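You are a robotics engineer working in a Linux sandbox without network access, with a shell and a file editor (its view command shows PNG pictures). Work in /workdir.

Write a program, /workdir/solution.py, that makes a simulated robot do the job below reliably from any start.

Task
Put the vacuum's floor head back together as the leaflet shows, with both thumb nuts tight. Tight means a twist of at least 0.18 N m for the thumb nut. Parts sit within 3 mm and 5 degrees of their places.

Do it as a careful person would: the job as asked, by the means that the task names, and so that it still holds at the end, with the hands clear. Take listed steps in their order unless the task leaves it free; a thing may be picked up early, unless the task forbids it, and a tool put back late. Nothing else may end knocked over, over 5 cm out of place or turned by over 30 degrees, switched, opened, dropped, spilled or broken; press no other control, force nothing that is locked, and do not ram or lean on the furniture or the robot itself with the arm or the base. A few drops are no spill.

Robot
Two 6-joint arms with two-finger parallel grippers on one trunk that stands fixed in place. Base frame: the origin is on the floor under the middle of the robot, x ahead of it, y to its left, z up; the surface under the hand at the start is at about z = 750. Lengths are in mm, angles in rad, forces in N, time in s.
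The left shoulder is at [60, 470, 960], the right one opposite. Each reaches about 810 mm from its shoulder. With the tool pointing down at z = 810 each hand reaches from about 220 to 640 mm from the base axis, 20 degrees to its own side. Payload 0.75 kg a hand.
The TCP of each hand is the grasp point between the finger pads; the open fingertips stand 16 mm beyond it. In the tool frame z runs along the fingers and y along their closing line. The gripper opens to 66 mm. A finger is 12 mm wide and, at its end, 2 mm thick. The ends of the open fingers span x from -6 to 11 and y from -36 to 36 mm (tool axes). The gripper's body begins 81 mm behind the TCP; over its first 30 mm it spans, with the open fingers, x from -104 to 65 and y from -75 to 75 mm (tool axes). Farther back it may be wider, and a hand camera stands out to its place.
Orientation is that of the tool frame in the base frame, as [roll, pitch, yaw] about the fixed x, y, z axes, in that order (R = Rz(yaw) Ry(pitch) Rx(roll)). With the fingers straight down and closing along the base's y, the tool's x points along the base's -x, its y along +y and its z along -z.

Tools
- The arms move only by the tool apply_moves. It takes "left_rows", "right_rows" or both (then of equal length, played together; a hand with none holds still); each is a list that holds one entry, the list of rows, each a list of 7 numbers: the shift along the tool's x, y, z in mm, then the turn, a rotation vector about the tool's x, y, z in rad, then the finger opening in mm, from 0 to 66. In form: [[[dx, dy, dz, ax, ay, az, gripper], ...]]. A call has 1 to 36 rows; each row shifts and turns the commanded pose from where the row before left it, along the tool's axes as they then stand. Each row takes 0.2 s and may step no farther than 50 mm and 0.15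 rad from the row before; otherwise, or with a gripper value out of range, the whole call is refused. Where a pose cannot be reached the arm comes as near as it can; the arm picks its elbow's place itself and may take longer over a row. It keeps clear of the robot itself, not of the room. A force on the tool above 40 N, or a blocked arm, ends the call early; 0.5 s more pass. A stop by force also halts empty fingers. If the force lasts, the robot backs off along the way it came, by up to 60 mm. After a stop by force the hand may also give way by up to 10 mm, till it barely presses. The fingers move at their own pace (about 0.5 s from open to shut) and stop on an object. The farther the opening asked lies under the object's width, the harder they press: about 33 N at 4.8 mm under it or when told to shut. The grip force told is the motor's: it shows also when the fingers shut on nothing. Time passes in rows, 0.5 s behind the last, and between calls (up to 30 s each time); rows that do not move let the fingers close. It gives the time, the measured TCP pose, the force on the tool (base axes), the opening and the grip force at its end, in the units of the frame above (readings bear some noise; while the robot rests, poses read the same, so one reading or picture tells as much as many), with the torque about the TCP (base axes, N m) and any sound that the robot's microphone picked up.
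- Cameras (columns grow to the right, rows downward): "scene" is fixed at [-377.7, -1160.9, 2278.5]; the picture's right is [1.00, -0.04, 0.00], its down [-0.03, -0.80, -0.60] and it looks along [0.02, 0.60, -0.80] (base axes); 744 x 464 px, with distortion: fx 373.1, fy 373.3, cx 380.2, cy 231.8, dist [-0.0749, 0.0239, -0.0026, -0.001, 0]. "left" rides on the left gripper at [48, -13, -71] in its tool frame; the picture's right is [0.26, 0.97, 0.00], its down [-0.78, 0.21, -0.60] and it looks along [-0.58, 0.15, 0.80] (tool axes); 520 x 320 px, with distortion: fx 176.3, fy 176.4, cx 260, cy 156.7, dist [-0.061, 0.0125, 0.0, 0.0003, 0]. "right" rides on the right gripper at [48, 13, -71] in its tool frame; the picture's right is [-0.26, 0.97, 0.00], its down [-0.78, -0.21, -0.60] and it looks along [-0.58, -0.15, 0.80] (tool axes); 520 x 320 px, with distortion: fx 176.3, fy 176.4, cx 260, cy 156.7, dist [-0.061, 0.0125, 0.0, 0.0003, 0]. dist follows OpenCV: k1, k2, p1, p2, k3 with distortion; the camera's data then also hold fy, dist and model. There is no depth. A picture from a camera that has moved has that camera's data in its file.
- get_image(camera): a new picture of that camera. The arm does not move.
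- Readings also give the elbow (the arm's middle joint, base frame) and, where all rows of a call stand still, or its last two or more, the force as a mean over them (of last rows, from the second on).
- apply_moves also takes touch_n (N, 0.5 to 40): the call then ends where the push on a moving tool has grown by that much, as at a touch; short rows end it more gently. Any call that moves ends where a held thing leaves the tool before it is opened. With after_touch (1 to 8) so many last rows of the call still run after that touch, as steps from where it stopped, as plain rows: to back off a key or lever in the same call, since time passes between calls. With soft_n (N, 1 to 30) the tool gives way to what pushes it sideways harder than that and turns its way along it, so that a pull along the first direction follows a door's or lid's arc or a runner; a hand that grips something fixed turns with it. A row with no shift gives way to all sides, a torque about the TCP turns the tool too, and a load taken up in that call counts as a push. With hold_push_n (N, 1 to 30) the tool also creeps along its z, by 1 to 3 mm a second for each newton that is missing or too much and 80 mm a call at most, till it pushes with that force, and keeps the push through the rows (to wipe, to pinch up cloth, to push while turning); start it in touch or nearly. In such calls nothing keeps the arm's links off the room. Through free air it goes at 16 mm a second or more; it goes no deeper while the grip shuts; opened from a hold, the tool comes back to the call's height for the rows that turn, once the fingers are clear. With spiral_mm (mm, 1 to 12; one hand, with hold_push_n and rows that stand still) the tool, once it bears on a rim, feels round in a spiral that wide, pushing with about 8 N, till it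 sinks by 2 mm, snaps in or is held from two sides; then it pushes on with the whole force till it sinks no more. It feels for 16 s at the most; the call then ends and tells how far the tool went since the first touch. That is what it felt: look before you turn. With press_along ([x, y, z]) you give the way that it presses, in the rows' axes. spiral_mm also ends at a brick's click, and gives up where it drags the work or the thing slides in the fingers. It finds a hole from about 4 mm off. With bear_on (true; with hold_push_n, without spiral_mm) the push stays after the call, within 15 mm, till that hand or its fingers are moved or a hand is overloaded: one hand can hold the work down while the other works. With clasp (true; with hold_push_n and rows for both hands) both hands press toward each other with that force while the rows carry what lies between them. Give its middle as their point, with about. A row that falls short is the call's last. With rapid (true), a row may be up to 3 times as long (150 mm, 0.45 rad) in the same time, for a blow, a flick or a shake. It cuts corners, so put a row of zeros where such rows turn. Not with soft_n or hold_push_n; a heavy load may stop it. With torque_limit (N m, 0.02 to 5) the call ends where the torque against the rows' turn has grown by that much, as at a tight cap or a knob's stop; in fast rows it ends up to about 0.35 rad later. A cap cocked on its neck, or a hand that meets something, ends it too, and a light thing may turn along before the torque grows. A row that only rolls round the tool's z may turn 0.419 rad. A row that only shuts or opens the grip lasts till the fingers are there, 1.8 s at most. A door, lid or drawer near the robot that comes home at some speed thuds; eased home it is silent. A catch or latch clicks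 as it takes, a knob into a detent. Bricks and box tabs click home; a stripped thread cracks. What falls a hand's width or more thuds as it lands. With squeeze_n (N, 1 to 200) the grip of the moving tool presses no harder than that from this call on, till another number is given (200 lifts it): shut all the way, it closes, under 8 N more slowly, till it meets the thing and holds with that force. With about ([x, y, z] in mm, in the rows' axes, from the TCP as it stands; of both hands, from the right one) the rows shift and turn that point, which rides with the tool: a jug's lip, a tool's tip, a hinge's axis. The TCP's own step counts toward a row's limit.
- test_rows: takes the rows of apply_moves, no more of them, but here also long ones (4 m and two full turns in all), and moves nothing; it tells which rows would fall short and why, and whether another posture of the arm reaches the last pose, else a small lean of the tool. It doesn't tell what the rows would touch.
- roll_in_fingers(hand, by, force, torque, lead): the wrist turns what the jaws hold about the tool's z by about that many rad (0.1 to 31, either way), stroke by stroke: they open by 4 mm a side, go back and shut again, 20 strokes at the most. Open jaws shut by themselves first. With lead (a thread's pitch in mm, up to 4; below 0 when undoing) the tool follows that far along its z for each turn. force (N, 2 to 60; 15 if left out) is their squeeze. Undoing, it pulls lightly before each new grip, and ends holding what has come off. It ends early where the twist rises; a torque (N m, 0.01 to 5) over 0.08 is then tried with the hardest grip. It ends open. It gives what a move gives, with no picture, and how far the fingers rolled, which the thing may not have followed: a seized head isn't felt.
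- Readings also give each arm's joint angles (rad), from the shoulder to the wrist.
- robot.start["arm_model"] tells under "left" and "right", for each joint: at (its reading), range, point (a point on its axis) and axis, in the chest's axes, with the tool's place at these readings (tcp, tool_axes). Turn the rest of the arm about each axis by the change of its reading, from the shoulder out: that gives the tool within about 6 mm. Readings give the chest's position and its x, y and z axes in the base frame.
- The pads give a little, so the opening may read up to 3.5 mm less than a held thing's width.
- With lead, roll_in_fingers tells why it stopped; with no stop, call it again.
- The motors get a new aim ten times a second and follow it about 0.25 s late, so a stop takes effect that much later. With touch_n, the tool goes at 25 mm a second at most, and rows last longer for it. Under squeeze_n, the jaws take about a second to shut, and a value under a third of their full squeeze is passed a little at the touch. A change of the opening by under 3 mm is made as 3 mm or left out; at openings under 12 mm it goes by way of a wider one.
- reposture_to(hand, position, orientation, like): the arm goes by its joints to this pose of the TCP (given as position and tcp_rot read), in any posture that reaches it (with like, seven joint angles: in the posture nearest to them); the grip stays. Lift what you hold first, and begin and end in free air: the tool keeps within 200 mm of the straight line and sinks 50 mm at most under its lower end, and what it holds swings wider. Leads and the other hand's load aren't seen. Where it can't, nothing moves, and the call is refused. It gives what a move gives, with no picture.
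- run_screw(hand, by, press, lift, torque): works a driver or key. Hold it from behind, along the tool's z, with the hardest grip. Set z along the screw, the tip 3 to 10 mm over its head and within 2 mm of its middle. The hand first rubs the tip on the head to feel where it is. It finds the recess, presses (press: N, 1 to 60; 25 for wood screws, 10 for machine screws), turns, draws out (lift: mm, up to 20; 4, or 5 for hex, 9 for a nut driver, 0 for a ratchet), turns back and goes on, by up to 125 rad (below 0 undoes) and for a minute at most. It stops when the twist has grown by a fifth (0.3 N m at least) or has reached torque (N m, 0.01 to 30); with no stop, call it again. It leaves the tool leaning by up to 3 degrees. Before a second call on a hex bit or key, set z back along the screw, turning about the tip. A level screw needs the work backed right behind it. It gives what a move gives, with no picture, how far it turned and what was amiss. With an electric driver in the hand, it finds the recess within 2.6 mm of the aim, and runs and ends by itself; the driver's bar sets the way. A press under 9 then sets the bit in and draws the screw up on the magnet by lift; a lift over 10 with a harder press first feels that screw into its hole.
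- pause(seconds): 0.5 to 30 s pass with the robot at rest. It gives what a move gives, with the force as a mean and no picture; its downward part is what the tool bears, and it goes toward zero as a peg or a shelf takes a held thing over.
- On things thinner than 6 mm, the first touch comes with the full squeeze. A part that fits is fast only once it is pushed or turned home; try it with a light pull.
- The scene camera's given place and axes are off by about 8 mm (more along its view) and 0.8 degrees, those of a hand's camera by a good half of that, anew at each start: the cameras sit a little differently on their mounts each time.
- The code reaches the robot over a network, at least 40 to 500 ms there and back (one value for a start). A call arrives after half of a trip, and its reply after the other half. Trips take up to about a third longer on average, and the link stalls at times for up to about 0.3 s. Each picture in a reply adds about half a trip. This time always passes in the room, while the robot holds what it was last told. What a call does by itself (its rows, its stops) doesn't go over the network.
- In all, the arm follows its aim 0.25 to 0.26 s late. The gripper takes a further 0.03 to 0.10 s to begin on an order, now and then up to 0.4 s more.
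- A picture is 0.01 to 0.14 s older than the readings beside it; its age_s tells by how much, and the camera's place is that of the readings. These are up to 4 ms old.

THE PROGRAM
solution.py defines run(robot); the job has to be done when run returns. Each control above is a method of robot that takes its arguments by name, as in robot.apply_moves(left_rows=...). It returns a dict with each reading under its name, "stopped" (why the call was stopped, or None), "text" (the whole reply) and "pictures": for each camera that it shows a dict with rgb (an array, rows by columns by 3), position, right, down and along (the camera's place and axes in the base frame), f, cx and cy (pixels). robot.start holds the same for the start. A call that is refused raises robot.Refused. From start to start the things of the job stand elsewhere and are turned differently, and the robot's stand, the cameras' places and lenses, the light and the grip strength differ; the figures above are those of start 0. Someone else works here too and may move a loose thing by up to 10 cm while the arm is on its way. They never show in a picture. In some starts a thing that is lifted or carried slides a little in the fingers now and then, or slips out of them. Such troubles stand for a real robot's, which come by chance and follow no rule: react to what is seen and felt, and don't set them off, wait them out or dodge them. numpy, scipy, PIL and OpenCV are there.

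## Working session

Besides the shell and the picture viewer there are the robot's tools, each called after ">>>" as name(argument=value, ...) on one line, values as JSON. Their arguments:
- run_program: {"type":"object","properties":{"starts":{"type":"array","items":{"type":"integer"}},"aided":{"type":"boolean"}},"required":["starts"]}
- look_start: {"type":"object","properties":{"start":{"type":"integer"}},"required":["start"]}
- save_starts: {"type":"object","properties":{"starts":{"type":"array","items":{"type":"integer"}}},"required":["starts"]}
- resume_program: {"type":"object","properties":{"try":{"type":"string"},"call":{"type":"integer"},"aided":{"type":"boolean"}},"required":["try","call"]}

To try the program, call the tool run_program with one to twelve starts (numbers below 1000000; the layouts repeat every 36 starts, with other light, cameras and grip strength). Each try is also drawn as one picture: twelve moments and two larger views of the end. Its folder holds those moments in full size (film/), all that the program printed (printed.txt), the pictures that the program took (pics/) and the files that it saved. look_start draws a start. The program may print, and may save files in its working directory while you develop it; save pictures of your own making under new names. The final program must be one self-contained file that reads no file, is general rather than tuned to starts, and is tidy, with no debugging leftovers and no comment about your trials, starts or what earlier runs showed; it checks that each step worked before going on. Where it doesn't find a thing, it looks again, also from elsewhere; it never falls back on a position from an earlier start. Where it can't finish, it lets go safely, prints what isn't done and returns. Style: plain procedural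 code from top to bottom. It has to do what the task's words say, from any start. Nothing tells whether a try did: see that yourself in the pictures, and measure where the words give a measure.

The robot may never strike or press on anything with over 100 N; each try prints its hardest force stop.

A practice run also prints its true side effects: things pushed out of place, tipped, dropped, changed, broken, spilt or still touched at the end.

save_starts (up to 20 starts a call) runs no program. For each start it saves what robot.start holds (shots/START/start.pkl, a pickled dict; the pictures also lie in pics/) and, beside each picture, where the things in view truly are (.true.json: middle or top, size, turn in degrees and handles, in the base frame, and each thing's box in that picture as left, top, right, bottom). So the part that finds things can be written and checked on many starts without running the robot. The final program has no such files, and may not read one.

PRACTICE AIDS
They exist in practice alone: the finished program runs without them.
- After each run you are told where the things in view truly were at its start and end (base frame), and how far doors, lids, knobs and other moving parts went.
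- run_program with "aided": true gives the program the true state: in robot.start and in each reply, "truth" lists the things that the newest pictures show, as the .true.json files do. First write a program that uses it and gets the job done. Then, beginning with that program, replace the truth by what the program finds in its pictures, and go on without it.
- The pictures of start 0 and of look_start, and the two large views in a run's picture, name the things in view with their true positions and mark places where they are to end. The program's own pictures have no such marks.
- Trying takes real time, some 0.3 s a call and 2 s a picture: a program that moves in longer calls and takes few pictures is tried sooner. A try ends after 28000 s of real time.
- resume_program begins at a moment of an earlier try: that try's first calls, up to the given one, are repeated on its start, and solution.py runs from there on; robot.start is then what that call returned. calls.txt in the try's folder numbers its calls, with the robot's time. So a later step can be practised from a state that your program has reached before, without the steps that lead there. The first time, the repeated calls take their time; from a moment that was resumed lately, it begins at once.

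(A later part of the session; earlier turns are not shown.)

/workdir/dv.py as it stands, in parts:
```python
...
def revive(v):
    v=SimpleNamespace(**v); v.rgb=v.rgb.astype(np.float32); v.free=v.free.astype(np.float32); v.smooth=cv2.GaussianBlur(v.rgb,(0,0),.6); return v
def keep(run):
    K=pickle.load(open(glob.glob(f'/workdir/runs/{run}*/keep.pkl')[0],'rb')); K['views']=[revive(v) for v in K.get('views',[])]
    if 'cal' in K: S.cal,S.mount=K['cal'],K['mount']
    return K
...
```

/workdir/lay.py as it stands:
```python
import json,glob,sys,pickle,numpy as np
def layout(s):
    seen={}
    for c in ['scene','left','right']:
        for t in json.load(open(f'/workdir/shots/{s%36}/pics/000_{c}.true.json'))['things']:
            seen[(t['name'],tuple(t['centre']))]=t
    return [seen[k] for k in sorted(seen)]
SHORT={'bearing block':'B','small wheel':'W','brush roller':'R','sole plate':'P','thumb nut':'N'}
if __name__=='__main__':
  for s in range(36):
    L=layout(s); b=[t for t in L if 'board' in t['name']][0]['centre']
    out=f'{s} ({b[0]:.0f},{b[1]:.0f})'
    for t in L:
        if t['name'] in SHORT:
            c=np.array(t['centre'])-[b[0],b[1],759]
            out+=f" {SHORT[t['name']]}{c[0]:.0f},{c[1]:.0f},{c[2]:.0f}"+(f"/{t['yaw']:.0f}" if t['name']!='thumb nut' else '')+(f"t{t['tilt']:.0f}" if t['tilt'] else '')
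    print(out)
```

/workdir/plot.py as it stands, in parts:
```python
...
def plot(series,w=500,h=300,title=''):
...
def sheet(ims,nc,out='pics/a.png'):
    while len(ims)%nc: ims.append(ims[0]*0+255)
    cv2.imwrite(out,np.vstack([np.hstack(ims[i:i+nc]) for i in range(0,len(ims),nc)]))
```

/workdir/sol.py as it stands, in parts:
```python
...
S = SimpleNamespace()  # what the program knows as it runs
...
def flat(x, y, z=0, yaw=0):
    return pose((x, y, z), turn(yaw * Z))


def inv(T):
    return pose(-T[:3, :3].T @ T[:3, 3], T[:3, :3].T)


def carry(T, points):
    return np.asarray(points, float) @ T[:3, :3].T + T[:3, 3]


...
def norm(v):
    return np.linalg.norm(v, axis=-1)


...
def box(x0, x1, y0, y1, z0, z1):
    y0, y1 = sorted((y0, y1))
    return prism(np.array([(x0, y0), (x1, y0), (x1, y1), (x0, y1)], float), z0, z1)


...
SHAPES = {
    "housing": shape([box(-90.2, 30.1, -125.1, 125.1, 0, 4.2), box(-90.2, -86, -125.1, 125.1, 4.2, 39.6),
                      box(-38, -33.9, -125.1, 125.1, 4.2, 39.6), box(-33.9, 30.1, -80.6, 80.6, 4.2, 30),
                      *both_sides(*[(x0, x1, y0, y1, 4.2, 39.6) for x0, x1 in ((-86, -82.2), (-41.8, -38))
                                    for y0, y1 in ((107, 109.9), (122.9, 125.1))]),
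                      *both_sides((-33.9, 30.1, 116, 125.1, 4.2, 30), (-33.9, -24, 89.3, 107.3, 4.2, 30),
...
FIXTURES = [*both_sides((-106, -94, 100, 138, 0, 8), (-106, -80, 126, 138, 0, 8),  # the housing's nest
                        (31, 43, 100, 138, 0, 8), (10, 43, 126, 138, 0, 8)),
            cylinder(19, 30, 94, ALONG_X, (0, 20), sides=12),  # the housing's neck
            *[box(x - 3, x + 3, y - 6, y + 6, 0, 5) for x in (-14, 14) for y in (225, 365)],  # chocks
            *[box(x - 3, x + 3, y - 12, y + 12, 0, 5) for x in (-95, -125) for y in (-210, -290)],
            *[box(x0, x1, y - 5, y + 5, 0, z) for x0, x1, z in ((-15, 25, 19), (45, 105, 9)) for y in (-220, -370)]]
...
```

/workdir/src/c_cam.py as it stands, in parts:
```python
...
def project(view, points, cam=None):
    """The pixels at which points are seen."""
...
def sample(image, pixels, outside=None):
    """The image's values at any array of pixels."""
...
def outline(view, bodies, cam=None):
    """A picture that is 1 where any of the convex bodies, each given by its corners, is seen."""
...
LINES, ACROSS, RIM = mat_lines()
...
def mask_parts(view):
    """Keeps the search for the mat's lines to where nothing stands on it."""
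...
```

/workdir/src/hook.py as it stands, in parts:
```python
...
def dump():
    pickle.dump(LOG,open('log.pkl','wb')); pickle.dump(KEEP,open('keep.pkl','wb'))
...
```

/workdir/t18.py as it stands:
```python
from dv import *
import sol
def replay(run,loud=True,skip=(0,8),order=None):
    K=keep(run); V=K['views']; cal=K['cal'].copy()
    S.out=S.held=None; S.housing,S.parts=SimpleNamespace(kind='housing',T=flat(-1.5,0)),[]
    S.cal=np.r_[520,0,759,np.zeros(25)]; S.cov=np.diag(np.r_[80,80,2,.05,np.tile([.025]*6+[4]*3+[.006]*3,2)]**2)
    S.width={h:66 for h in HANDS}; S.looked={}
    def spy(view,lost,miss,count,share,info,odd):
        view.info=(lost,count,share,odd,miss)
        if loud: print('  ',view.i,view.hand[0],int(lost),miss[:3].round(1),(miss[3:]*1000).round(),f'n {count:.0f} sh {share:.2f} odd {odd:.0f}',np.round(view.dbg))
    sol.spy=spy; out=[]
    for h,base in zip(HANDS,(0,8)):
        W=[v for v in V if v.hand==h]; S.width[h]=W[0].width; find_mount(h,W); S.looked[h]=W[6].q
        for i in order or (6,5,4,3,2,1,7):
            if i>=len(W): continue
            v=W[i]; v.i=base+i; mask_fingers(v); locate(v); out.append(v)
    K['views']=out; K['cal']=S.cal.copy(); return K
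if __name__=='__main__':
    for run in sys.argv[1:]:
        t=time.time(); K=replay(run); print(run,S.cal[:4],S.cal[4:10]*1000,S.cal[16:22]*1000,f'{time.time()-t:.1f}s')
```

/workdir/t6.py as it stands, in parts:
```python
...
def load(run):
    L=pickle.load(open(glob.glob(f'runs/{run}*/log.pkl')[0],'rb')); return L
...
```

>>> run_program(starts=[60,61,62,63,64,65,66,67,68,69,70,71], aided=true)

```text
start 60: the program ran to its end; ended at 67 s after 36 calls; force stops 0; side effects: none; picture: runs/047_start60/film.png
truly, at the start (base frame, mm): bearing block middle [380.0, 179.0, 777.0], turned 104.0 degrees; small wheel middle [402.0, -288.0, 779.0], turned -10.0 degrees; bearing block middle [407.0, 119.0, 777.0], turned 171.0 degrees; small wheel middle [673.0, -110.0, 779.0], turned -5.0 degrees; brush roller middle [451.0, 422.0, 775.0], turned 4.0 degrees; sole plate middle [580.0, -195.0, 774.0], turned -90.0 degrees; thumb nut middle [358.0, -81.0, 765.0], turned -56.0 degrees; thumb nut middle [450.0, -56.0, 765.0], turned -10.0 degrees; floor head housing middle [534.0, 100.0, 781.0], turned -90.0 degrees; vacuum repair board middle [535.0, 100.0, 764.0], turned -90.0 degrees
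truly, at the end (base frame, mm): bearing block middle [380.0, 179.0, 777.0], turned 104.0 degrees; small wheel middle [402.0, -288.0, 779.0], turned -10.0 degrees; bearing block middle [407.0, 119.0, 777.0], turned 171.0 degrees; small wheel middle [673.0, -110.0, 779.0], turned -5.0 degrees; brush roller middle [451.0, 422.0, 775.0], turned 4.0 degrees; sole plate middle [580.0, -195.0, 774.0], turned -90.0 degrees; thumb nut middle [358.0, -81.0, 765.0], turned -56.0 degrees; thumb nut middle [450.0, -56.0, 765.0], turned -10.0 degrees; floor head housing middle [534.0, 100.0, 781.0], turned -90.0 degrees; vacuum repair board middle [535.0, 100.0, 764.0], turned -90.0 degrees
96/0.62/5 133/0.80/3 83/0.60/4 129/0.65/3 145/0.75/2 103/0.65/5 126/0.57/1 left [542. 106. 757.] 111111
79/0.50/8 76/0.50/1 61/0.50/1 94/0.50/3 82/0.49/2 62/0.42/6 94/0.45/2 right [537.  99. 758.] 111111111111

start 61: the program ran to its end; ended at 62 s after 36 calls; force stops 0; side effects: none; picture: runs/047_start61/film.png
truly, at the start (base frame, mm): bearing block middle [343.0, 226.0, 777.0], turned 28.0 degrees; small wheel middle [334.0, -17.0, 779.0], turned 13.0 degrees; bearing block middle [348.0, 371.0, 777.0], turned -19.0 degrees; small wheel middle [310.0, -279.0, 779.0], turned 92.0 degrees; brush roller middle [514.0, 328.0, 775.0], turned 60.0 degrees; sole plate middle [530.0, -295.0, 774.0], turned -90.0 degrees; thumb nut middle [334.0, -438.0, 765.0], turned 39.0 degrees; thumb nut middle [623.0, -117.0, 765.0], turned -113.0 degrees; floor head housing middle [484.0, 0.0, 781.0], turned -90.0 degrees; vacuum repair board middle [485.0, 0.0, 764.0], turned -90.0 degrees
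truly, at the end (base frame, mm): bearing block middle [343.0, 226.0, 777.0], turned 28.0 degrees; small wheel middle [334.0, -17.0, 779.0], turned 13.0 degrees; bearing block middle [348.0, 371.0, 777.0], turned -19.0 degrees; small wheel middle [310.0, -279.0, 779.0], turned 92.0 degrees; brush roller middle [514.0, 328.0, 775.0], turned 60.0 degrees; sole plate middle [530.0, -295.0, 774.0], turned -90.0 degrees; thumb nut middle [334.0, -438.0, 765.0], turned 39.0 degrees; thumb nut middle [623.0, -117.0, 765.0], turned -113.0 degrees; floor head housing middle [484.0, 0.0, 781.0], turned -90.0 degrees; vacuum repair board middle [485.0, 0.0, 764.0], turned -90.0 degrees
118/0.78/6 124/0.77/2 78/0.64/4 133/0.71/1 123/0.67/2 110/0.70/3 117/0.53/2 left [479.  -6. 758.] 111111
89/0.57/17 91/0.57/4 73/0.49/17 86/0.49/9 87/0.52/11 67/0.47/13 97/0.50/14 right [484.   1. 761.] 111111111111

start 62: the program ran to its end; ended at 63 s after 36 calls; force stops 0; side effects: none; picture: runs/047_start62/film.png
truly, at the start (base frame, mm): bearing block middle [347.0, 199.0, 777.0], turned 129.0 degrees; small wheel middle [665.0, -98.0, 779.0], turned -106.0 degrees; bearing block middle [430.0, 387.0, 777.0], turned -130.0 degrees; small wheel middle [405.0, -140.0, 779.0], turned -32.0 degrees; brush roller middle [594.0, 314.0, 775.0], turned 30.0 degrees; sole plate middle [634.0, -331.0, 774.0], turned 91.0 degrees; thumb nut middle [465.0, -419.0, 765.0], turned -79.0 degrees; thumb nut middle [357.0, -381.0, 765.0], turned -84.0 degrees; floor head housing middle [534.0, 0.0, 781.0], turned -90.0 degrees; vacuum repair board middle [535.0, 0.0, 764.0], turned -90.0 degrees
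truly, at the end (base frame, mm): bearing block middle [347.0, 199.0, 777.0], turned 129.0 degrees; small wheel middle [665.0, -98.0, 779.0], turned -106.0 degrees; bearing block middle [430.0, 387.0, 777.0], turned -130.0 degrees; small wheel middle [405.0, -140.0, 779.0], turned -32.0 degrees; brush roller middle [594.0, 314.0, 775.0], turned 30.0 degrees; sole plate middle [634.0, -331.0, 774.0], turned 91.0 degrees; thumb nut middle [465.0, -419.0, 765.0], turned -79.0 degrees; thumb nut middle [357.0, -381.0, 765.0], turned -84.0 degrees; floor head housing middle [534.0, 0.0, 781.0], turned -90.0 degrees; vacuum repair board middle [535.0, 0.0, 764.0], turned -90.0 degrees
96/0.57/2 103/0.64/4 57/0.44/2 116/0.59/5 103/0.54/3 92/0.57/4 115/0.51/2 left [533.   1. 758.] 111111
71/0.46/8 71/0.44/5 61/0.43/3 84/0.46/13 72/0.42/3 64/0.43/8 96/0.47/6 right [535.   5. 759.] 111111111111

start 63: the program ran to its end; ended at 71 s after 36 calls; force stops 0; side effects: none; picture: runs/047_start63/film.png
truly, at the start (base frame, mm): bearing block middle [300.0, 134.0, 777.0], turned 63.0 degrees; small wheel middle [336.0, 40.0, 779.0], turned 72.0 degrees; bearing block middle [351.0, 137.0, 777.0], turned -162.0 degrees; small wheel middle [350.0, -318.0, 779.0], turned -44.0 degrees; brush roller middle [414.0, 299.0, 775.0], turned 24.0 degrees; sole plate middle [530.0, -295.0, 774.0], turned -90.0 degrees; thumb nut middle [340.0, -377.0, 765.0], turned -57.0 degrees; thumb nut middle [354.0, -165.0, 765.0], turned 179.0 degrees; floor head housing middle [484.0, 0.0, 781.0], turned -90.0 degrees; vacuum repair board middle [485.0, 0.0, 764.0], turned -90.0 degrees
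truly, at the end (base frame, mm): bearing block middle [300.0, 134.0, 777.0], turned 63.0 degrees; small wheel middle [336.0, 40.0, 779.0], turned 72.0 degrees; bearing block middle [351.0, 137.0, 777.0], turned -162.0 degrees; small wheel middle [350.0, -318.0, 779.0], turned -44.0 degrees; brush roller middle [414.0, 299.0, 775.0], turned 24.0 degrees; sole plate middle [530.0, -295.0, 774.0], turned -90.0 degrees; thumb nut middle [340.0, -377.0, 765.0], turned -57.0 degrees; thumb nut middle [354.0, -165.0, 765.0], turned 179.0 degrees; floor head housing middle [484.0, 0.0, 781.0], turned -90.0 degrees; vacuum repair board middle [485.0, 0.0, 764.0], turned -90.0 degrees
126/0.75/1 120/0.76/1 86/0.67/7 140/0.76/5 144/0.81/4 107/0.71/10 118/0.56/4 left [488.   5. 758.] 111111
105/0.61/16 101/0.61/4 85/0.56/11 108/0.56/17 99/0.56/8 72/0.48/9 99/0.46/11 right [485.  -0. 757.] 111111111111

start 64: the program ran to its end; ended at 59 s after 36 calls; force stops 0; side effects: none; picture: runs/047_start64/film.png
truly, at the start (base frame, mm): bearing block middle [355.0, 347.0, 777.0], turned -93.0 degrees; small wheel middle [465.0, -225.0, 779.0], turned 151.0 degrees; bearing block middle [663.0, 112.0, 777.0], turned -143.0 degrees; small wheel middle [401.0, -365.0, 779.0], turned -4.0 degrees; brush roller middle [607.0, 272.0, 775.0], turned 116.0 degrees; sole plate middle [613.0, -352.0, 772.0], turned 2.0 degrees; thumb nut middle [404.0, -179.0, 765.0], turned 135.0 degrees; thumb nut middle [339.0, -170.0, 761.0], turned -32.0 degrees; floor head housing middle [534.0, 0.0, 781.0], turned -90.0 degrees; vacuum repair board middle [535.0, 0.0, 764.0], turned -90.0 degrees
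truly, at the end (base frame, mm): bearing block middle [355.0, 347.0, 777.0], turned -93.0 degrees; small wheel middle [465.0, -225.0, 779.0], turned 151.0 degrees; bearing block middle [663.0, 112.0, 777.0], turned -143.0 degrees; small wheel middle [401.0, -365.0, 779.0], turned -4.0 degrees; brush roller middle [607.0, 272.0, 775.0], turned 116.0 degrees; sole plate middle [613.0, -352.0, 772.0], turned 2.0 degrees; thumb nut middle [404.0, -179.0, 765.0], turned 135.0 degrees; thumb nut middle [339.0, -170.0, 761.0], turned -32.0 degrees; floor head housing middle [534.0, 0.0, 781.0], turned -90.0 degrees; vacuum repair board middle [535.0, 0.0, 764.0], turned -90.0 degrees
117/0.65/7 115/0.68/4 80/0.59/6 139/0.68/5 147/0.73/3 106/0.64/4 137/0.61/3 left [550.  13. 758.] 111111
107/0.71/7 103/0.64/1 85/0.61/3 109/0.60/5 85/0.51/2 70/0.47/8 118/0.57/2 right [535.  -2. 758.] 111111111111

start 65: the program ran to its end; ended at 59 s after 36 calls; force stops 0; side effects: none; picture: runs/047_start65/film.png
truly, at the start (base frame, mm): bearing block middle [327.0, -156.0, 777.0], turned 89.0 degrees; small wheel middle [392.0, -371.0, 779.0], turned -178.0 degrees; bearing block middle [303.0, 132.0, 777.0], turned 122.0 degrees; small wheel middle [342.0, -28.0, 779.0], turned 3.0 degrees; brush roller middle [480.0, 151.0, 775.0], turned -3.0 degrees; sole plate middle [530.0, -345.0, 774.0], turned -90.0 degrees; thumb nut middle [414.0, -436.0, 765.0], turned -10.0 degrees; thumb nut middle [440.0, -352.0, 765.0], turned 95.0 degrees; floor head housing middle [484.0, -50.0, 781.0], turned -90.0 degrees; vacuum repair board middle [485.0, -50.0, 764.0], turned -90.0 degrees
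truly, at the end (base frame, mm): bearing block middle [327.0, -156.0, 777.0], turned 89.0 degrees; small wheel middle [392.0, -371.0, 779.0], turned -178.0 degrees; bearing block middle [303.0, 132.0, 777.0], turned 122.0 degrees; small wheel middle [342.0, -28.0, 779.0], turned 3.0 degrees; brush roller middle [480.0, 151.0, 775.0], turned -3.0 degrees; sole plate middle [530.0, -345.0, 774.0], turned -90.0 degrees; thumb nut middle [414.0, -436.0, 765.0], turned -10.0 degrees; thumb nut middle [440.0, -352.0, 765.0], turned 95.0 degrees; floor head housing middle [484.0, -50.0, 781.0], turned -90.0 degrees; vacuum repair board middle [485.0, -50.0, 764.0], turned -90.0 degrees
121/0.69/2 90/0.56/3 77/0.63/3 137/0.71/2 126/0.67/2 100/0.63/8 100/0.46/2 left [492. -45. 757.] 111111
72/0.41/10 68/0.41/2 53/0.33/2 75/0.41/2 70/0.39/1 49/0.33/7 72/0.33/4 right [483. -53. 758.] 111111111111

start 66: the program ran to its end; ended at 69 s after 36 calls; force stops 0; side effects: none; picture: runs/047_start66/film.png
truly, at the start (base frame, mm): bearing block middle [396.0, -94.0, 777.0], turned 85.0 degrees; small wheel middle [456.0, -89.0, 779.0], turned -1.0 degrees; bearing block middle [508.0, 112.0, 777.0], turned -77.0 degrees; small wheel middle [401.0, -143.0, 779.0], turned -79.0 degrees; brush roller middle [644.0, 267.0, 775.0], turned 21.0 degrees; sole plate middle [630.0, -345.0, 774.0], turned -90.0 degrees; thumb nut middle [387.0, -244.0, 761.0], turned -151.0 degrees; thumb nut middle [733.0, -297.0, 765.0], turned 155.0 degrees; floor head housing middle [584.0, -50.0, 781.0], turned -90.0 degrees; vacuum repair board middle [585.0, -50.0, 764.0], turned -90.0 degrees
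truly, at the end (base frame, mm): bearing block middle [396.0, -94.0, 777.0], turned 85.0 degrees; small wheel middle [456.0, -89.0, 779.0], turned -1.0 degrees; bearing block middle [508.0, 112.0, 777.0], turned -77.0 degrees; small wheel middle [401.0, -143.0, 779.0], turned -79.0 degrees; brush roller middle [644.0, 267.0, 775.0], turned 21.0 degrees; sole plate middle [630.0, -345.0, 774.0], turned -90.0 degrees; thumb nut middle [387.0, -244.0, 761.0], turned -151.0 degrees; thumb nut middle [733.0, -297.0, 765.0], turned 155.0 degrees; floor head housing middle [584.0, -50.0, 781.0], turned -90.0 degrees; vacuum repair board middle [585.0, -50.0, 764.0], turned -90.0 degrees
119/0.64/5 104/0.67/2 59/0.54/4 120/0.64/2 116/0.62/1 95/0.60/1 121/0.54/2 left [578. -60. 759.] 111111
78/0.52/34 77/0.49/13 53/0.37/13 87/0.50/13 79/0.49/12 68/0.49/16 99/0.50/9 right [585. -50. 760.] 111111111111

start 67: the program ran to its end; ended at 60 s after 36 calls; force stops 0; side effects: none; picture: runs/047_start67/film.png
truly, at the start (base frame, mm): bearing block middle [317.0, -1.0, 777.0], turned 38.0 degrees; small wheel middle [309.0, -110.0, 779.0], turned -30.0 degrees; bearing block middle [590.0, 214.0, 777.0], turned -92.0 degrees; small wheel middle [630.0, -266.0, 779.0], turned -88.0 degrees; brush roller middle [503.0, 244.0, 775.0], turned -4.0 degrees; sole plate middle [530.0, -245.0, 774.0], turned -90.0 degrees; thumb nut middle [299.0, -259.0, 765.0], turned 74.0 degrees; thumb nut middle [345.0, -320.0, 765.0], turned 32.0 degrees; floor head housing middle [484.0, 50.0, 781.0], turned -90.0 degrees; vacuum repair board middle [485.0, 50.0, 764.0], turned -90.0 degrees
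truly, at the end (base frame, mm): bearing block middle [317.0, -1.0, 777.0], turned 38.0 degrees; small wheel middle [309.0, -110.0, 779.0], turned -30.0 degrees; bearing block middle [590.0, 214.0, 777.0], turned -92.0 degrees; small wheel middle [630.0, -266.0, 779.0], turned -88.0 degrees; brush roller middle [503.0, 244.0, 775.0], turned -4.0 degrees; sole plate middle [530.0, -245.0, 774.0], turned -90.0 degrees; thumb nut middle [299.0, -259.0, 765.0], turned 74.0 degrees; thumb nut middle [345.0, -320.0, 765.0], turned 32.0 degrees; floor head housing middle [484.0, 50.0, 781.0], turned -90.0 degrees; vacuum repair board middle [485.0, 50.0, 764.0], turned -90.0 degrees
98/0.60/11 95/0.58/4 84/0.62/3 124/0.63/4 119/0.64/5 121/0.74/11 137/0.64/4 left [494.  61. 759.] 111111
96/0.62/3 89/0.57/2 75/0.54/7 87/0.49/14 86/0.51/3 65/0.42/5 92/0.46/5 right [486.  50. 758.] 111111111111

start 68: the program ran to its end; ended at 68 s after 36 calls; force stops 0; side effects: none; picture: runs/047_start68/film.png
truly, at the start (base frame, mm): bearing block middle [353.0, 307.0, 777.0], turned -54.0 degrees; small wheel middle [348.0, -84.0, 779.0], turned -10.0 degrees; bearing block middle [350.0, 207.0, 777.0], turned -6.0 degrees; small wheel middle [355.0, -147.0, 779.0], turned 54.0 degrees; brush roller middle [470.0, 394.0, 775.0], turned 82.0 degrees; sole plate middle [580.0, -245.0, 774.0], turned -90.0 degrees; thumb nut middle [480.0, -180.0, 765.0], turned 71.0 degrees; thumb nut middle [374.0, -231.0, 765.0], turned -42.0 degrees; floor head housing middle [534.0, 50.0, 781.0], turned -90.0 degrees; vacuum repair board middle [535.0, 50.0, 764.0], turned -90.0 degrees
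truly, at the end (base frame, mm): bearing block middle [353.0, 307.0, 777.0], turned -54.0 degrees; small wheel middle [348.0, -84.0, 779.0], turned -10.0 degrees; bearing block middle [350.0, 207.0, 777.0], turned -6.0 degrees; small wheel middle [355.0, -147.0, 779.0], turned 54.0 degrees; brush roller middle [470.0, 394.0, 775.0], turned 82.0 degrees; sole plate middle [580.0, -245.0, 774.0], turned -90.0 degrees; thumb nut middle [480.0, -180.0, 765.0], turned 71.0 degrees; thumb nut middle [374.0, -231.0, 765.0], turned -42.0 degrees; floor head housing middle [534.0, 50.0, 781.0], turned -90.0 degrees; vacuum repair board middle [535.0, 50.0, 764.0], turned -90.0 degrees
100/0.63/1 116/0.72/1 78/0.61/5 125/0.66/6 125/0.68/5 100/0.65/8 128/0.59/1 left [536.  52. 758.] 111111
94/0.57/4 96/0.61/1 92/0.65/4 99/0.52/8 91/0.52/2 71/0.48/8 102/0.49/8 right [535.  50. 758.] 111111111111

start 69: the program ran to its end; ended at 76 s after 36 calls; force stops 0; side effects: none; picture: runs/047_start69/film.png
truly, at the start (base frame, mm): bearing block middle [315.0, 255.0, 777.0], turned 71.0 degrees; small wheel middle [615.0, -20.0, 779.0], turned -20.0 degrees; bearing block middle [333.0, 352.0, 777.0], turned -46.0 degrees; small wheel middle [336.0, 72.0, 779.0], turned 99.0 degrees; brush roller middle [572.0, 379.0, 775.0], turned 74.0 degrees; sole plate middle [497.0, -198.0, 769.0], turned -5.0 degrees; thumb nut middle [328.0, -35.0, 765.0], turned -137.0 degrees; thumb nut middle [433.0, -70.0, 765.0], turned 147.0 degrees; floor head housing middle [484.0, 100.0, 781.0], turned -90.0 degrees; vacuum repair board middle [485.0, 100.0, 764.0], turned -90.0 degrees
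truly, at the end (base frame, mm): bearing block middle [315.0, 255.0, 777.0], turned 71.0 degrees; small wheel middle [615.0, -20.0, 779.0], turned -20.0 degrees; bearing block middle [333.0, 352.0, 777.0], turned -46.0 degrees; small wheel middle [336.0, 72.0, 779.0], turned 99.0 degrees; brush roller middle [572.0, 379.0, 775.0], turned 74.0 degrees; sole plate middle [497.0, -198.0, 769.0], turned -5.0 degrees; thumb nut middle [328.0, -35.0, 765.0], turned -137.0 degrees; thumb nut middle [433.0, -70.0, 765.0], turned 147.0 degrees; floor head housing middle [484.0, 100.0, 781.0], turned -90.0 degrees; vacuum repair board middle [485.0, 100.0, 764.0], turned -90.0 degrees
89/0.67/5 111/0.70/6 93/0.66/14 125/0.67/17 129/0.69/10 102/0.65/19 132/0.61/3 left [480.  95. 758.] 111111
78/0.51/5 85/0.55/2 63/0.51/6 81/0.45/7 82/0.49/3 52/0.37/6 86/0.44/1 right [484. 101. 759.] 111111111111

start 70: the program ran to its end; ended at 77 s after 36 calls; force stops 0; side effects: none; picture: runs/047_start70/film.png
truly, at the start (base frame, mm): bearing block middle [406.0, 229.0, 777.0], turned 26.0 degrees; small wheel middle [381.0, 7.0, 779.0], turned 64.0 degrees; bearing block middle [422.0, 377.0, 777.0], turned -27.0 degrees; small wheel middle [470.0, -241.0, 779.0], turned -5.0 degrees; brush roller middle [610.0, 347.0, 775.0], turned -58.0 degrees; sole plate middle [580.0, -245.0, 774.0], turned -90.0 degrees; thumb nut middle [669.0, -198.0, 765.0], turned 167.0 degrees; thumb nut middle [338.0, -195.0, 762.0], turned 97.0 degrees; floor head housing middle [534.0, 50.0, 781.0], turned -90.0 degrees; vacuum repair board middle [535.0, 50.0, 764.0], turned -90.0 degrees
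truly, at the end (base frame, mm): bearing block middle [406.0, 229.0, 777.0], turned 26.0 degrees; small wheel middle [381.0, 7.0, 779.0], turned 64.0 degrees; bearing block middle [422.0, 377.0, 777.0], turned -27.0 degrees; small wheel middle [470.0, -241.0, 779.0], turned -5.0 degrees; brush roller middle [610.0, 347.0, 775.0], turned -58.0 degrees; sole plate middle [580.0, -245.0, 774.0], turned -90.0 degrees; thumb nut middle [669.0, -198.0, 765.0], turned 167.0 degrees; thumb nut middle [338.0, -195.0, 762.0], turned 97.0 degrees; floor head housing middle [534.0, 50.0, 781.0], turned -90.0 degrees; vacuum repair board middle [535.0, 50.0, 764.0], turned -90.0 degrees
101/0.64/2 107/0.66/1 77/0.59/2 118/0.63/4 125/0.68/5 88/0.57/4 103/0.48/1 left [529.  47. 758.] 111111
91/0.56/10 88/0.58/1 67/0.50/3 85/0.48/5 86/0.51/4 71/0.49/2 97/0.47/6 right [533.  52. 759.] 111111111111

start 71: the program ran to its end; ended at 69 s after 36 calls; force stops 0; side effects: none; picture: runs/047_start71/film.png
truly, at the start (base frame, mm): bearing block middle [321.0, 33.0, 777.0], turned 1.0 degrees; small wheel middle [306.0, -425.0, 779.0], turned -86.0 degrees; bearing block middle [337.0, 281.0, 777.0], turned 29.0 degrees; small wheel middle [617.0, -166.0, 779.0], turned -165.0 degrees; brush roller middle [578.0, 224.0, 775.0], turned -86.0 degrees; sole plate middle [530.0, -345.0, 774.0], turned -90.0 degrees; thumb nut middle [289.0, -259.0, 761.0], turned 107.0 degrees; thumb nut middle [621.0, -285.0, 765.0], turned 136.0 degrees; floor head housing middle [484.0, -50.0, 781.0], turned -90.0 degrees; vacuum repair board middle [485.0, -50.0, 764.0], turned -90.0 degrees
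truly, at the end (base frame, mm): bearing block middle [321.0, 33.0, 777.0], turned 1.0 degrees; small wheel middle [306.0, -425.0, 779.0], turned -86.0 degrees; bearing block middle [337.0, 281.0, 777.0], turned 29.0 degrees; small wheel middle [617.0, -166.0, 779.0], turned -165.0 degrees; brush roller middle [578.0, 224.0, 775.0], turned -86.0 degrees; sole plate middle [530.0, -345.0, 774.0], turned -90.0 degrees; thumb nut middle [289.0, -259.0, 761.0], turned 107.0 degrees; thumb nut middle [621.0, -285.0, 765.0], turned 136.0 degrees; floor head housing middle [484.0, -50.0, 781.0], turned -90.0 degrees; vacuum repair board middle [485.0, -50.0, 764.0], turned -90.0 degrees
133/0.72/8 111/0.68/1 73/0.58/5 138/0.70/3 126/0.68/5 95/0.60/3 122/0.55/4 left [483. -42. 759.] 111111
80/0.52/7 81/0.52/3 81/0.55/6 81/0.47/3 82/0.50/2 65/0.46/7 97/0.49/6 right [479. -47. 758.] 111111111111
```

```bash
cd /workdir; cat > t22.py <<'E'
from t18 import *
D={}
for r in sorted(glob.glob('runs/04[567]_start*')):
    n=int(r[-2:]); K=replay(r[5:],False,order=(6,7,5,4,2,3)) if n<60 else keep(r[5:])
    pickle.dump({'true':K['true'],'cal':S.cal,'mount':S.mount,'views':[{**{k:x for k,x in v.__dict__.items() if k in('hand','q','K','dist','width','located','cam','tip')},'rgb':v.rgb.astype(np.uint8),'free':v.free.astype(np.uint8)} for v in K['views']]},open(f'data/{n}.pkl','wb'))
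    print(n,''.join(str(int(v.located)) for v in K['views']),end=' | ')
E
mkdir -p data; python t22.py
cat >> dv.py <<'E'
def data(n):
    K=pickle.load(open(f'/workdir/data/{n}.pkl','rb')); S.cal,S.mount=K['cal'],K['mount']; S.out=S.held=None
    S.housing,S.parts=SimpleNamespace(kind='housing',T=flat(-1.5,0)),[]
    return [revive(v) for v in K['views']],K['true']
E
cat > t23.py <<'E'
from dv import *
import matplotlib; matplotlib.use('Agg'); import matplotlib.pyplot as plt
E
python t23.py 2>&1 | tail -1; cat plot.py | head -30
```

```text
36 111111111111 | 37 111111111111 | 38 111111111111 | 39 111111111111 | 40 111111111111 | 41 111111111111 | 42 111111111111 | 43 111111111111 | 44 111111111111 | 45 111111111111 | 46 111111111111 | 47 111111111111 | 48 111111111111 | 49 111111111111 | 50 111111111111 | 51 111111111111 | 52 111111111111 | 53 111111111111 | 54 111111111111 | 55 111111111111 | 56 111111111111 | 57 111111111111 | 58 111111111111 | 59 111111111111 | 60 111111111111 | 61 111111111111 | 62 111111111111 | 63 111111111111 | 64 111111111111 | 65 111111111111 | 66 111111111111 | 67 111111111111 | 68 111111111111 | 69 111111111111 | 70 111111111111 | 71 111111111111 | ModuleNotFoundError: No module named 'matplotlib'
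import numpy as np, cv2
def plot(series,w=500,h=300,title=''):
    im=np.full((h,w,3),255,np.uint8); A=np.vstack([np.c_[x,y] for x,y,*_ in series]); lo,hi=A.min(0),A.max(0); hi=np.maximum(hi,lo+1e-6)
    f=lambda x,y:np.c_[35+(np.asarray(x)-lo[0])/(hi[0]-lo[0])*(w-45),h-20-(np.asarray(y)-lo[1])/(hi[1]-lo[1])*(h-35)].astype(np.int32)
    for a in (0,1):
        st=10**np.floor(np.log10((hi[a]-lo[a])/2)); st*= 2 if (hi[a]-lo[a])/st>10 else 1
        for v in np.arange(np.ceil(lo[a]/st)*st,hi[a],st):
            P=f([v,v],[lo[1],hi[1]]) if a==0 else f([lo[0],hi[0]],[v,v]); cv2.polylines(im,[P],False,(220,220,220)); cv2.putText(im,'%g'%round(v,4),(int(P[0,0])-8,h-5) if a==0 else (0,int(P[0,1])+3),0,.35,(0,0,0))
    cols=[(0,0,220),(200,0,0),(0,150,0),(0,140,255),(160,0,160),(100,100,0)]
    for k,(x,y,*o) in enumerate(series):
        P=f(x,y)
        if not o: cv2.polylines(im,[P],False,cols[k%6],1,cv2.LINE_AA)
        for p in P: cv2.circle(im,tuple(p.tolist()),2 if o else 1,cols[k%6],-1)
    cv2.putText(im,title,(40,12),0,.45,(0,0,0)); return im
def sheet(ims,nc,out='pics/a.png'):
    while len(ims)%nc: ims.append(ims[0]*0+255)
    cv2.imwrite(out,np.vstack([np.hstack(ims[i:i+nc]) for i in range(0,len(ims),nc)]))
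```

```bash
cd /workdir; cat > t23.py <<'E'
from dv import *
from plot import *
def balanced(v):
    P=LINES[~RIM,::4].reshape(-1,3); px=project(v,P); mask_parts(v)
    ok=(sample(v.mat,px,0)>.99)&(carry(inv(v.cam),P)[:,2]>30); c=sample(v.smooth,px[ok])
    return np.log((v.smooth+12)/(np.median(c,0)+12)),np.median(c,0)
C={}
for n in range(36,72):
    V,T=data(n)
    for v in V:
        L,m=balanced(v)
        def add(k,mask):
            c=L[(mask>0)&(v.free>0)]
            if len(c): C.setdefault(k,[]).append(c[np.random.permutation(len(c))[:12]])
        for p in T:
            if norm(p.T[:3,3]-v.cam[:3,3])<380 and p.tilt<5 and (p.T[:3,3]-v.cam[:3,3])@v.cam[:3,2]>150:
                add(p.kind,cv2.erode(outline(v,[carry(p.T,s.corners) for s in SHAPES[p.kind].solids]),np.ones((4,4),np.uint8)))
        near=lambda B:[b for b in B if norm(b.mean(0)-v.cam[:3,3])<400]
        add('chock',cv2.erode(outline(v,near([s.corners for s in FIXTURES[:8]+FIXTURES[9:]])),np.ones((3,3),np.uint8)))
        add('table',outline(v,near([box(-215,-197,y,y+40,-9.1,-9).corners for y in range(-400,400,40)])))
        add('mat',outline(v,near([box(-175,175,y,y+40,-.1,0).corners for y in (150,190,230,270,310,350,390)])))
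ims=[]
for k,c in C.items():
    c=np.vstack(c); f=np.c_[c.mean(1),c[:,0]-c[:,2],c[:,1]-(c[:,0]+c[:,2])/2,c[:,0]-c[:,1],c[:,1]-c[:,2]]
    print(k,len(c)); print(np.percentile(f,[3,10,50,90,97],axis=0).T)
    c=c[np.random.permutation(len(c))[:500]]
    ims.append(plot([(c[:,0]-c[:,1],c[:,1]-c[:,2],1),([-.3,1.2],[-.3,1.6],1)],380,300,k+' R-G vs G-B'))
    ims.append(plot([(c[:,1]-c[:,2],c.mean(1),1),([-.3,1.6],[-2,1.2],1)],380,300,k+' G-B vs L'))
sheet(ims,4)
E
python t23.py
```

```text
block 2536
[[-0.71 -0.28  0.45  0.76  0.91]
 [-0.03  0.05  0.19  0.41  0.51]
 [-0.03 -0.01  0.02  0.04  0.06]
 [-0.01  0.02  0.08  0.16  0.2 ]
 [-0.03  0.02  0.11  0.24  0.31]]
roller 1397
[[-0.89 -0.53  0.06  0.44  0.59]
 [ 0.02  0.51  1.2   1.79  1.98]
 [-0.02  0.01  0.16  0.27  0.3 ]
 [ 0.01  0.13  0.43  0.74  0.83]
 [ 0.01  0.33  0.77  1.1   1.19]]
chock 5184
[[-0.85 -0.2   0.39  0.61  0.69]
 [ 0.11  0.17  0.48  0.86  1.32]
 [-0.41 -0.09  0.05  0.09  0.11]
 [ 0.05  0.08  0.18  0.45  1.04]
 [ 0.04  0.08  0.27  0.42  0.53]]
table 4344
[[-1.31 -0.77 -0.15  0.08  0.34]
 [ 0.26  0.67  1.    1.16  1.28]
 [-0.04  0.    0.05  0.09  0.12]
 [ 0.13  0.31  0.44  0.51  0.54]
 [ 0.12  0.33  0.56  0.66  0.75]]
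mat 2724
[[-0.83 -0.56 -0.01  0.15  0.28]
 [-0.13 -0.09 -0.02  0.08  1.18]
 [-0.02 -0.01 -0.    0.01  0.15]
 [-0.07 -0.04 -0.01  0.04  0.45]
 [-0.07 -0.05 -0.01  0.04  0.74]]
wheel 2889
[[-1.9  -1.61 -0.89 -0.13  0.23]
 [-0.03  0.02  0.16  0.27  0.35]
 [-0.06 -0.04 -0.02  0.    0.02]
 [-0.01  0.03  0.1   0.16  0.21]
 [-0.04 -0.02  0.06  0.12  0.17]]
plate 1680
[[ 0.01  0.27  0.51  0.63  0.73]
 [ 0.07  0.09  0.15  0.2   0.23]
 [-0.03 -0.02 -0.01  0.    0.01]
 [ 0.04  0.06  0.08  0.11  0.13]
 [ 0.02  0.04  0.07  0.09  0.12]]
nut 2174
[[-0.72 -0.19  0.33  0.54  0.66]
 [ 0.51  0.71  1.18  1.6   1.8 ]
 [ 0.17  0.24  0.42  0.55  0.61]
 [ 0.02  0.06  0.17  0.27  0.33]
 [ 0.44  0.61  1.01  1.34  1.51]]
```

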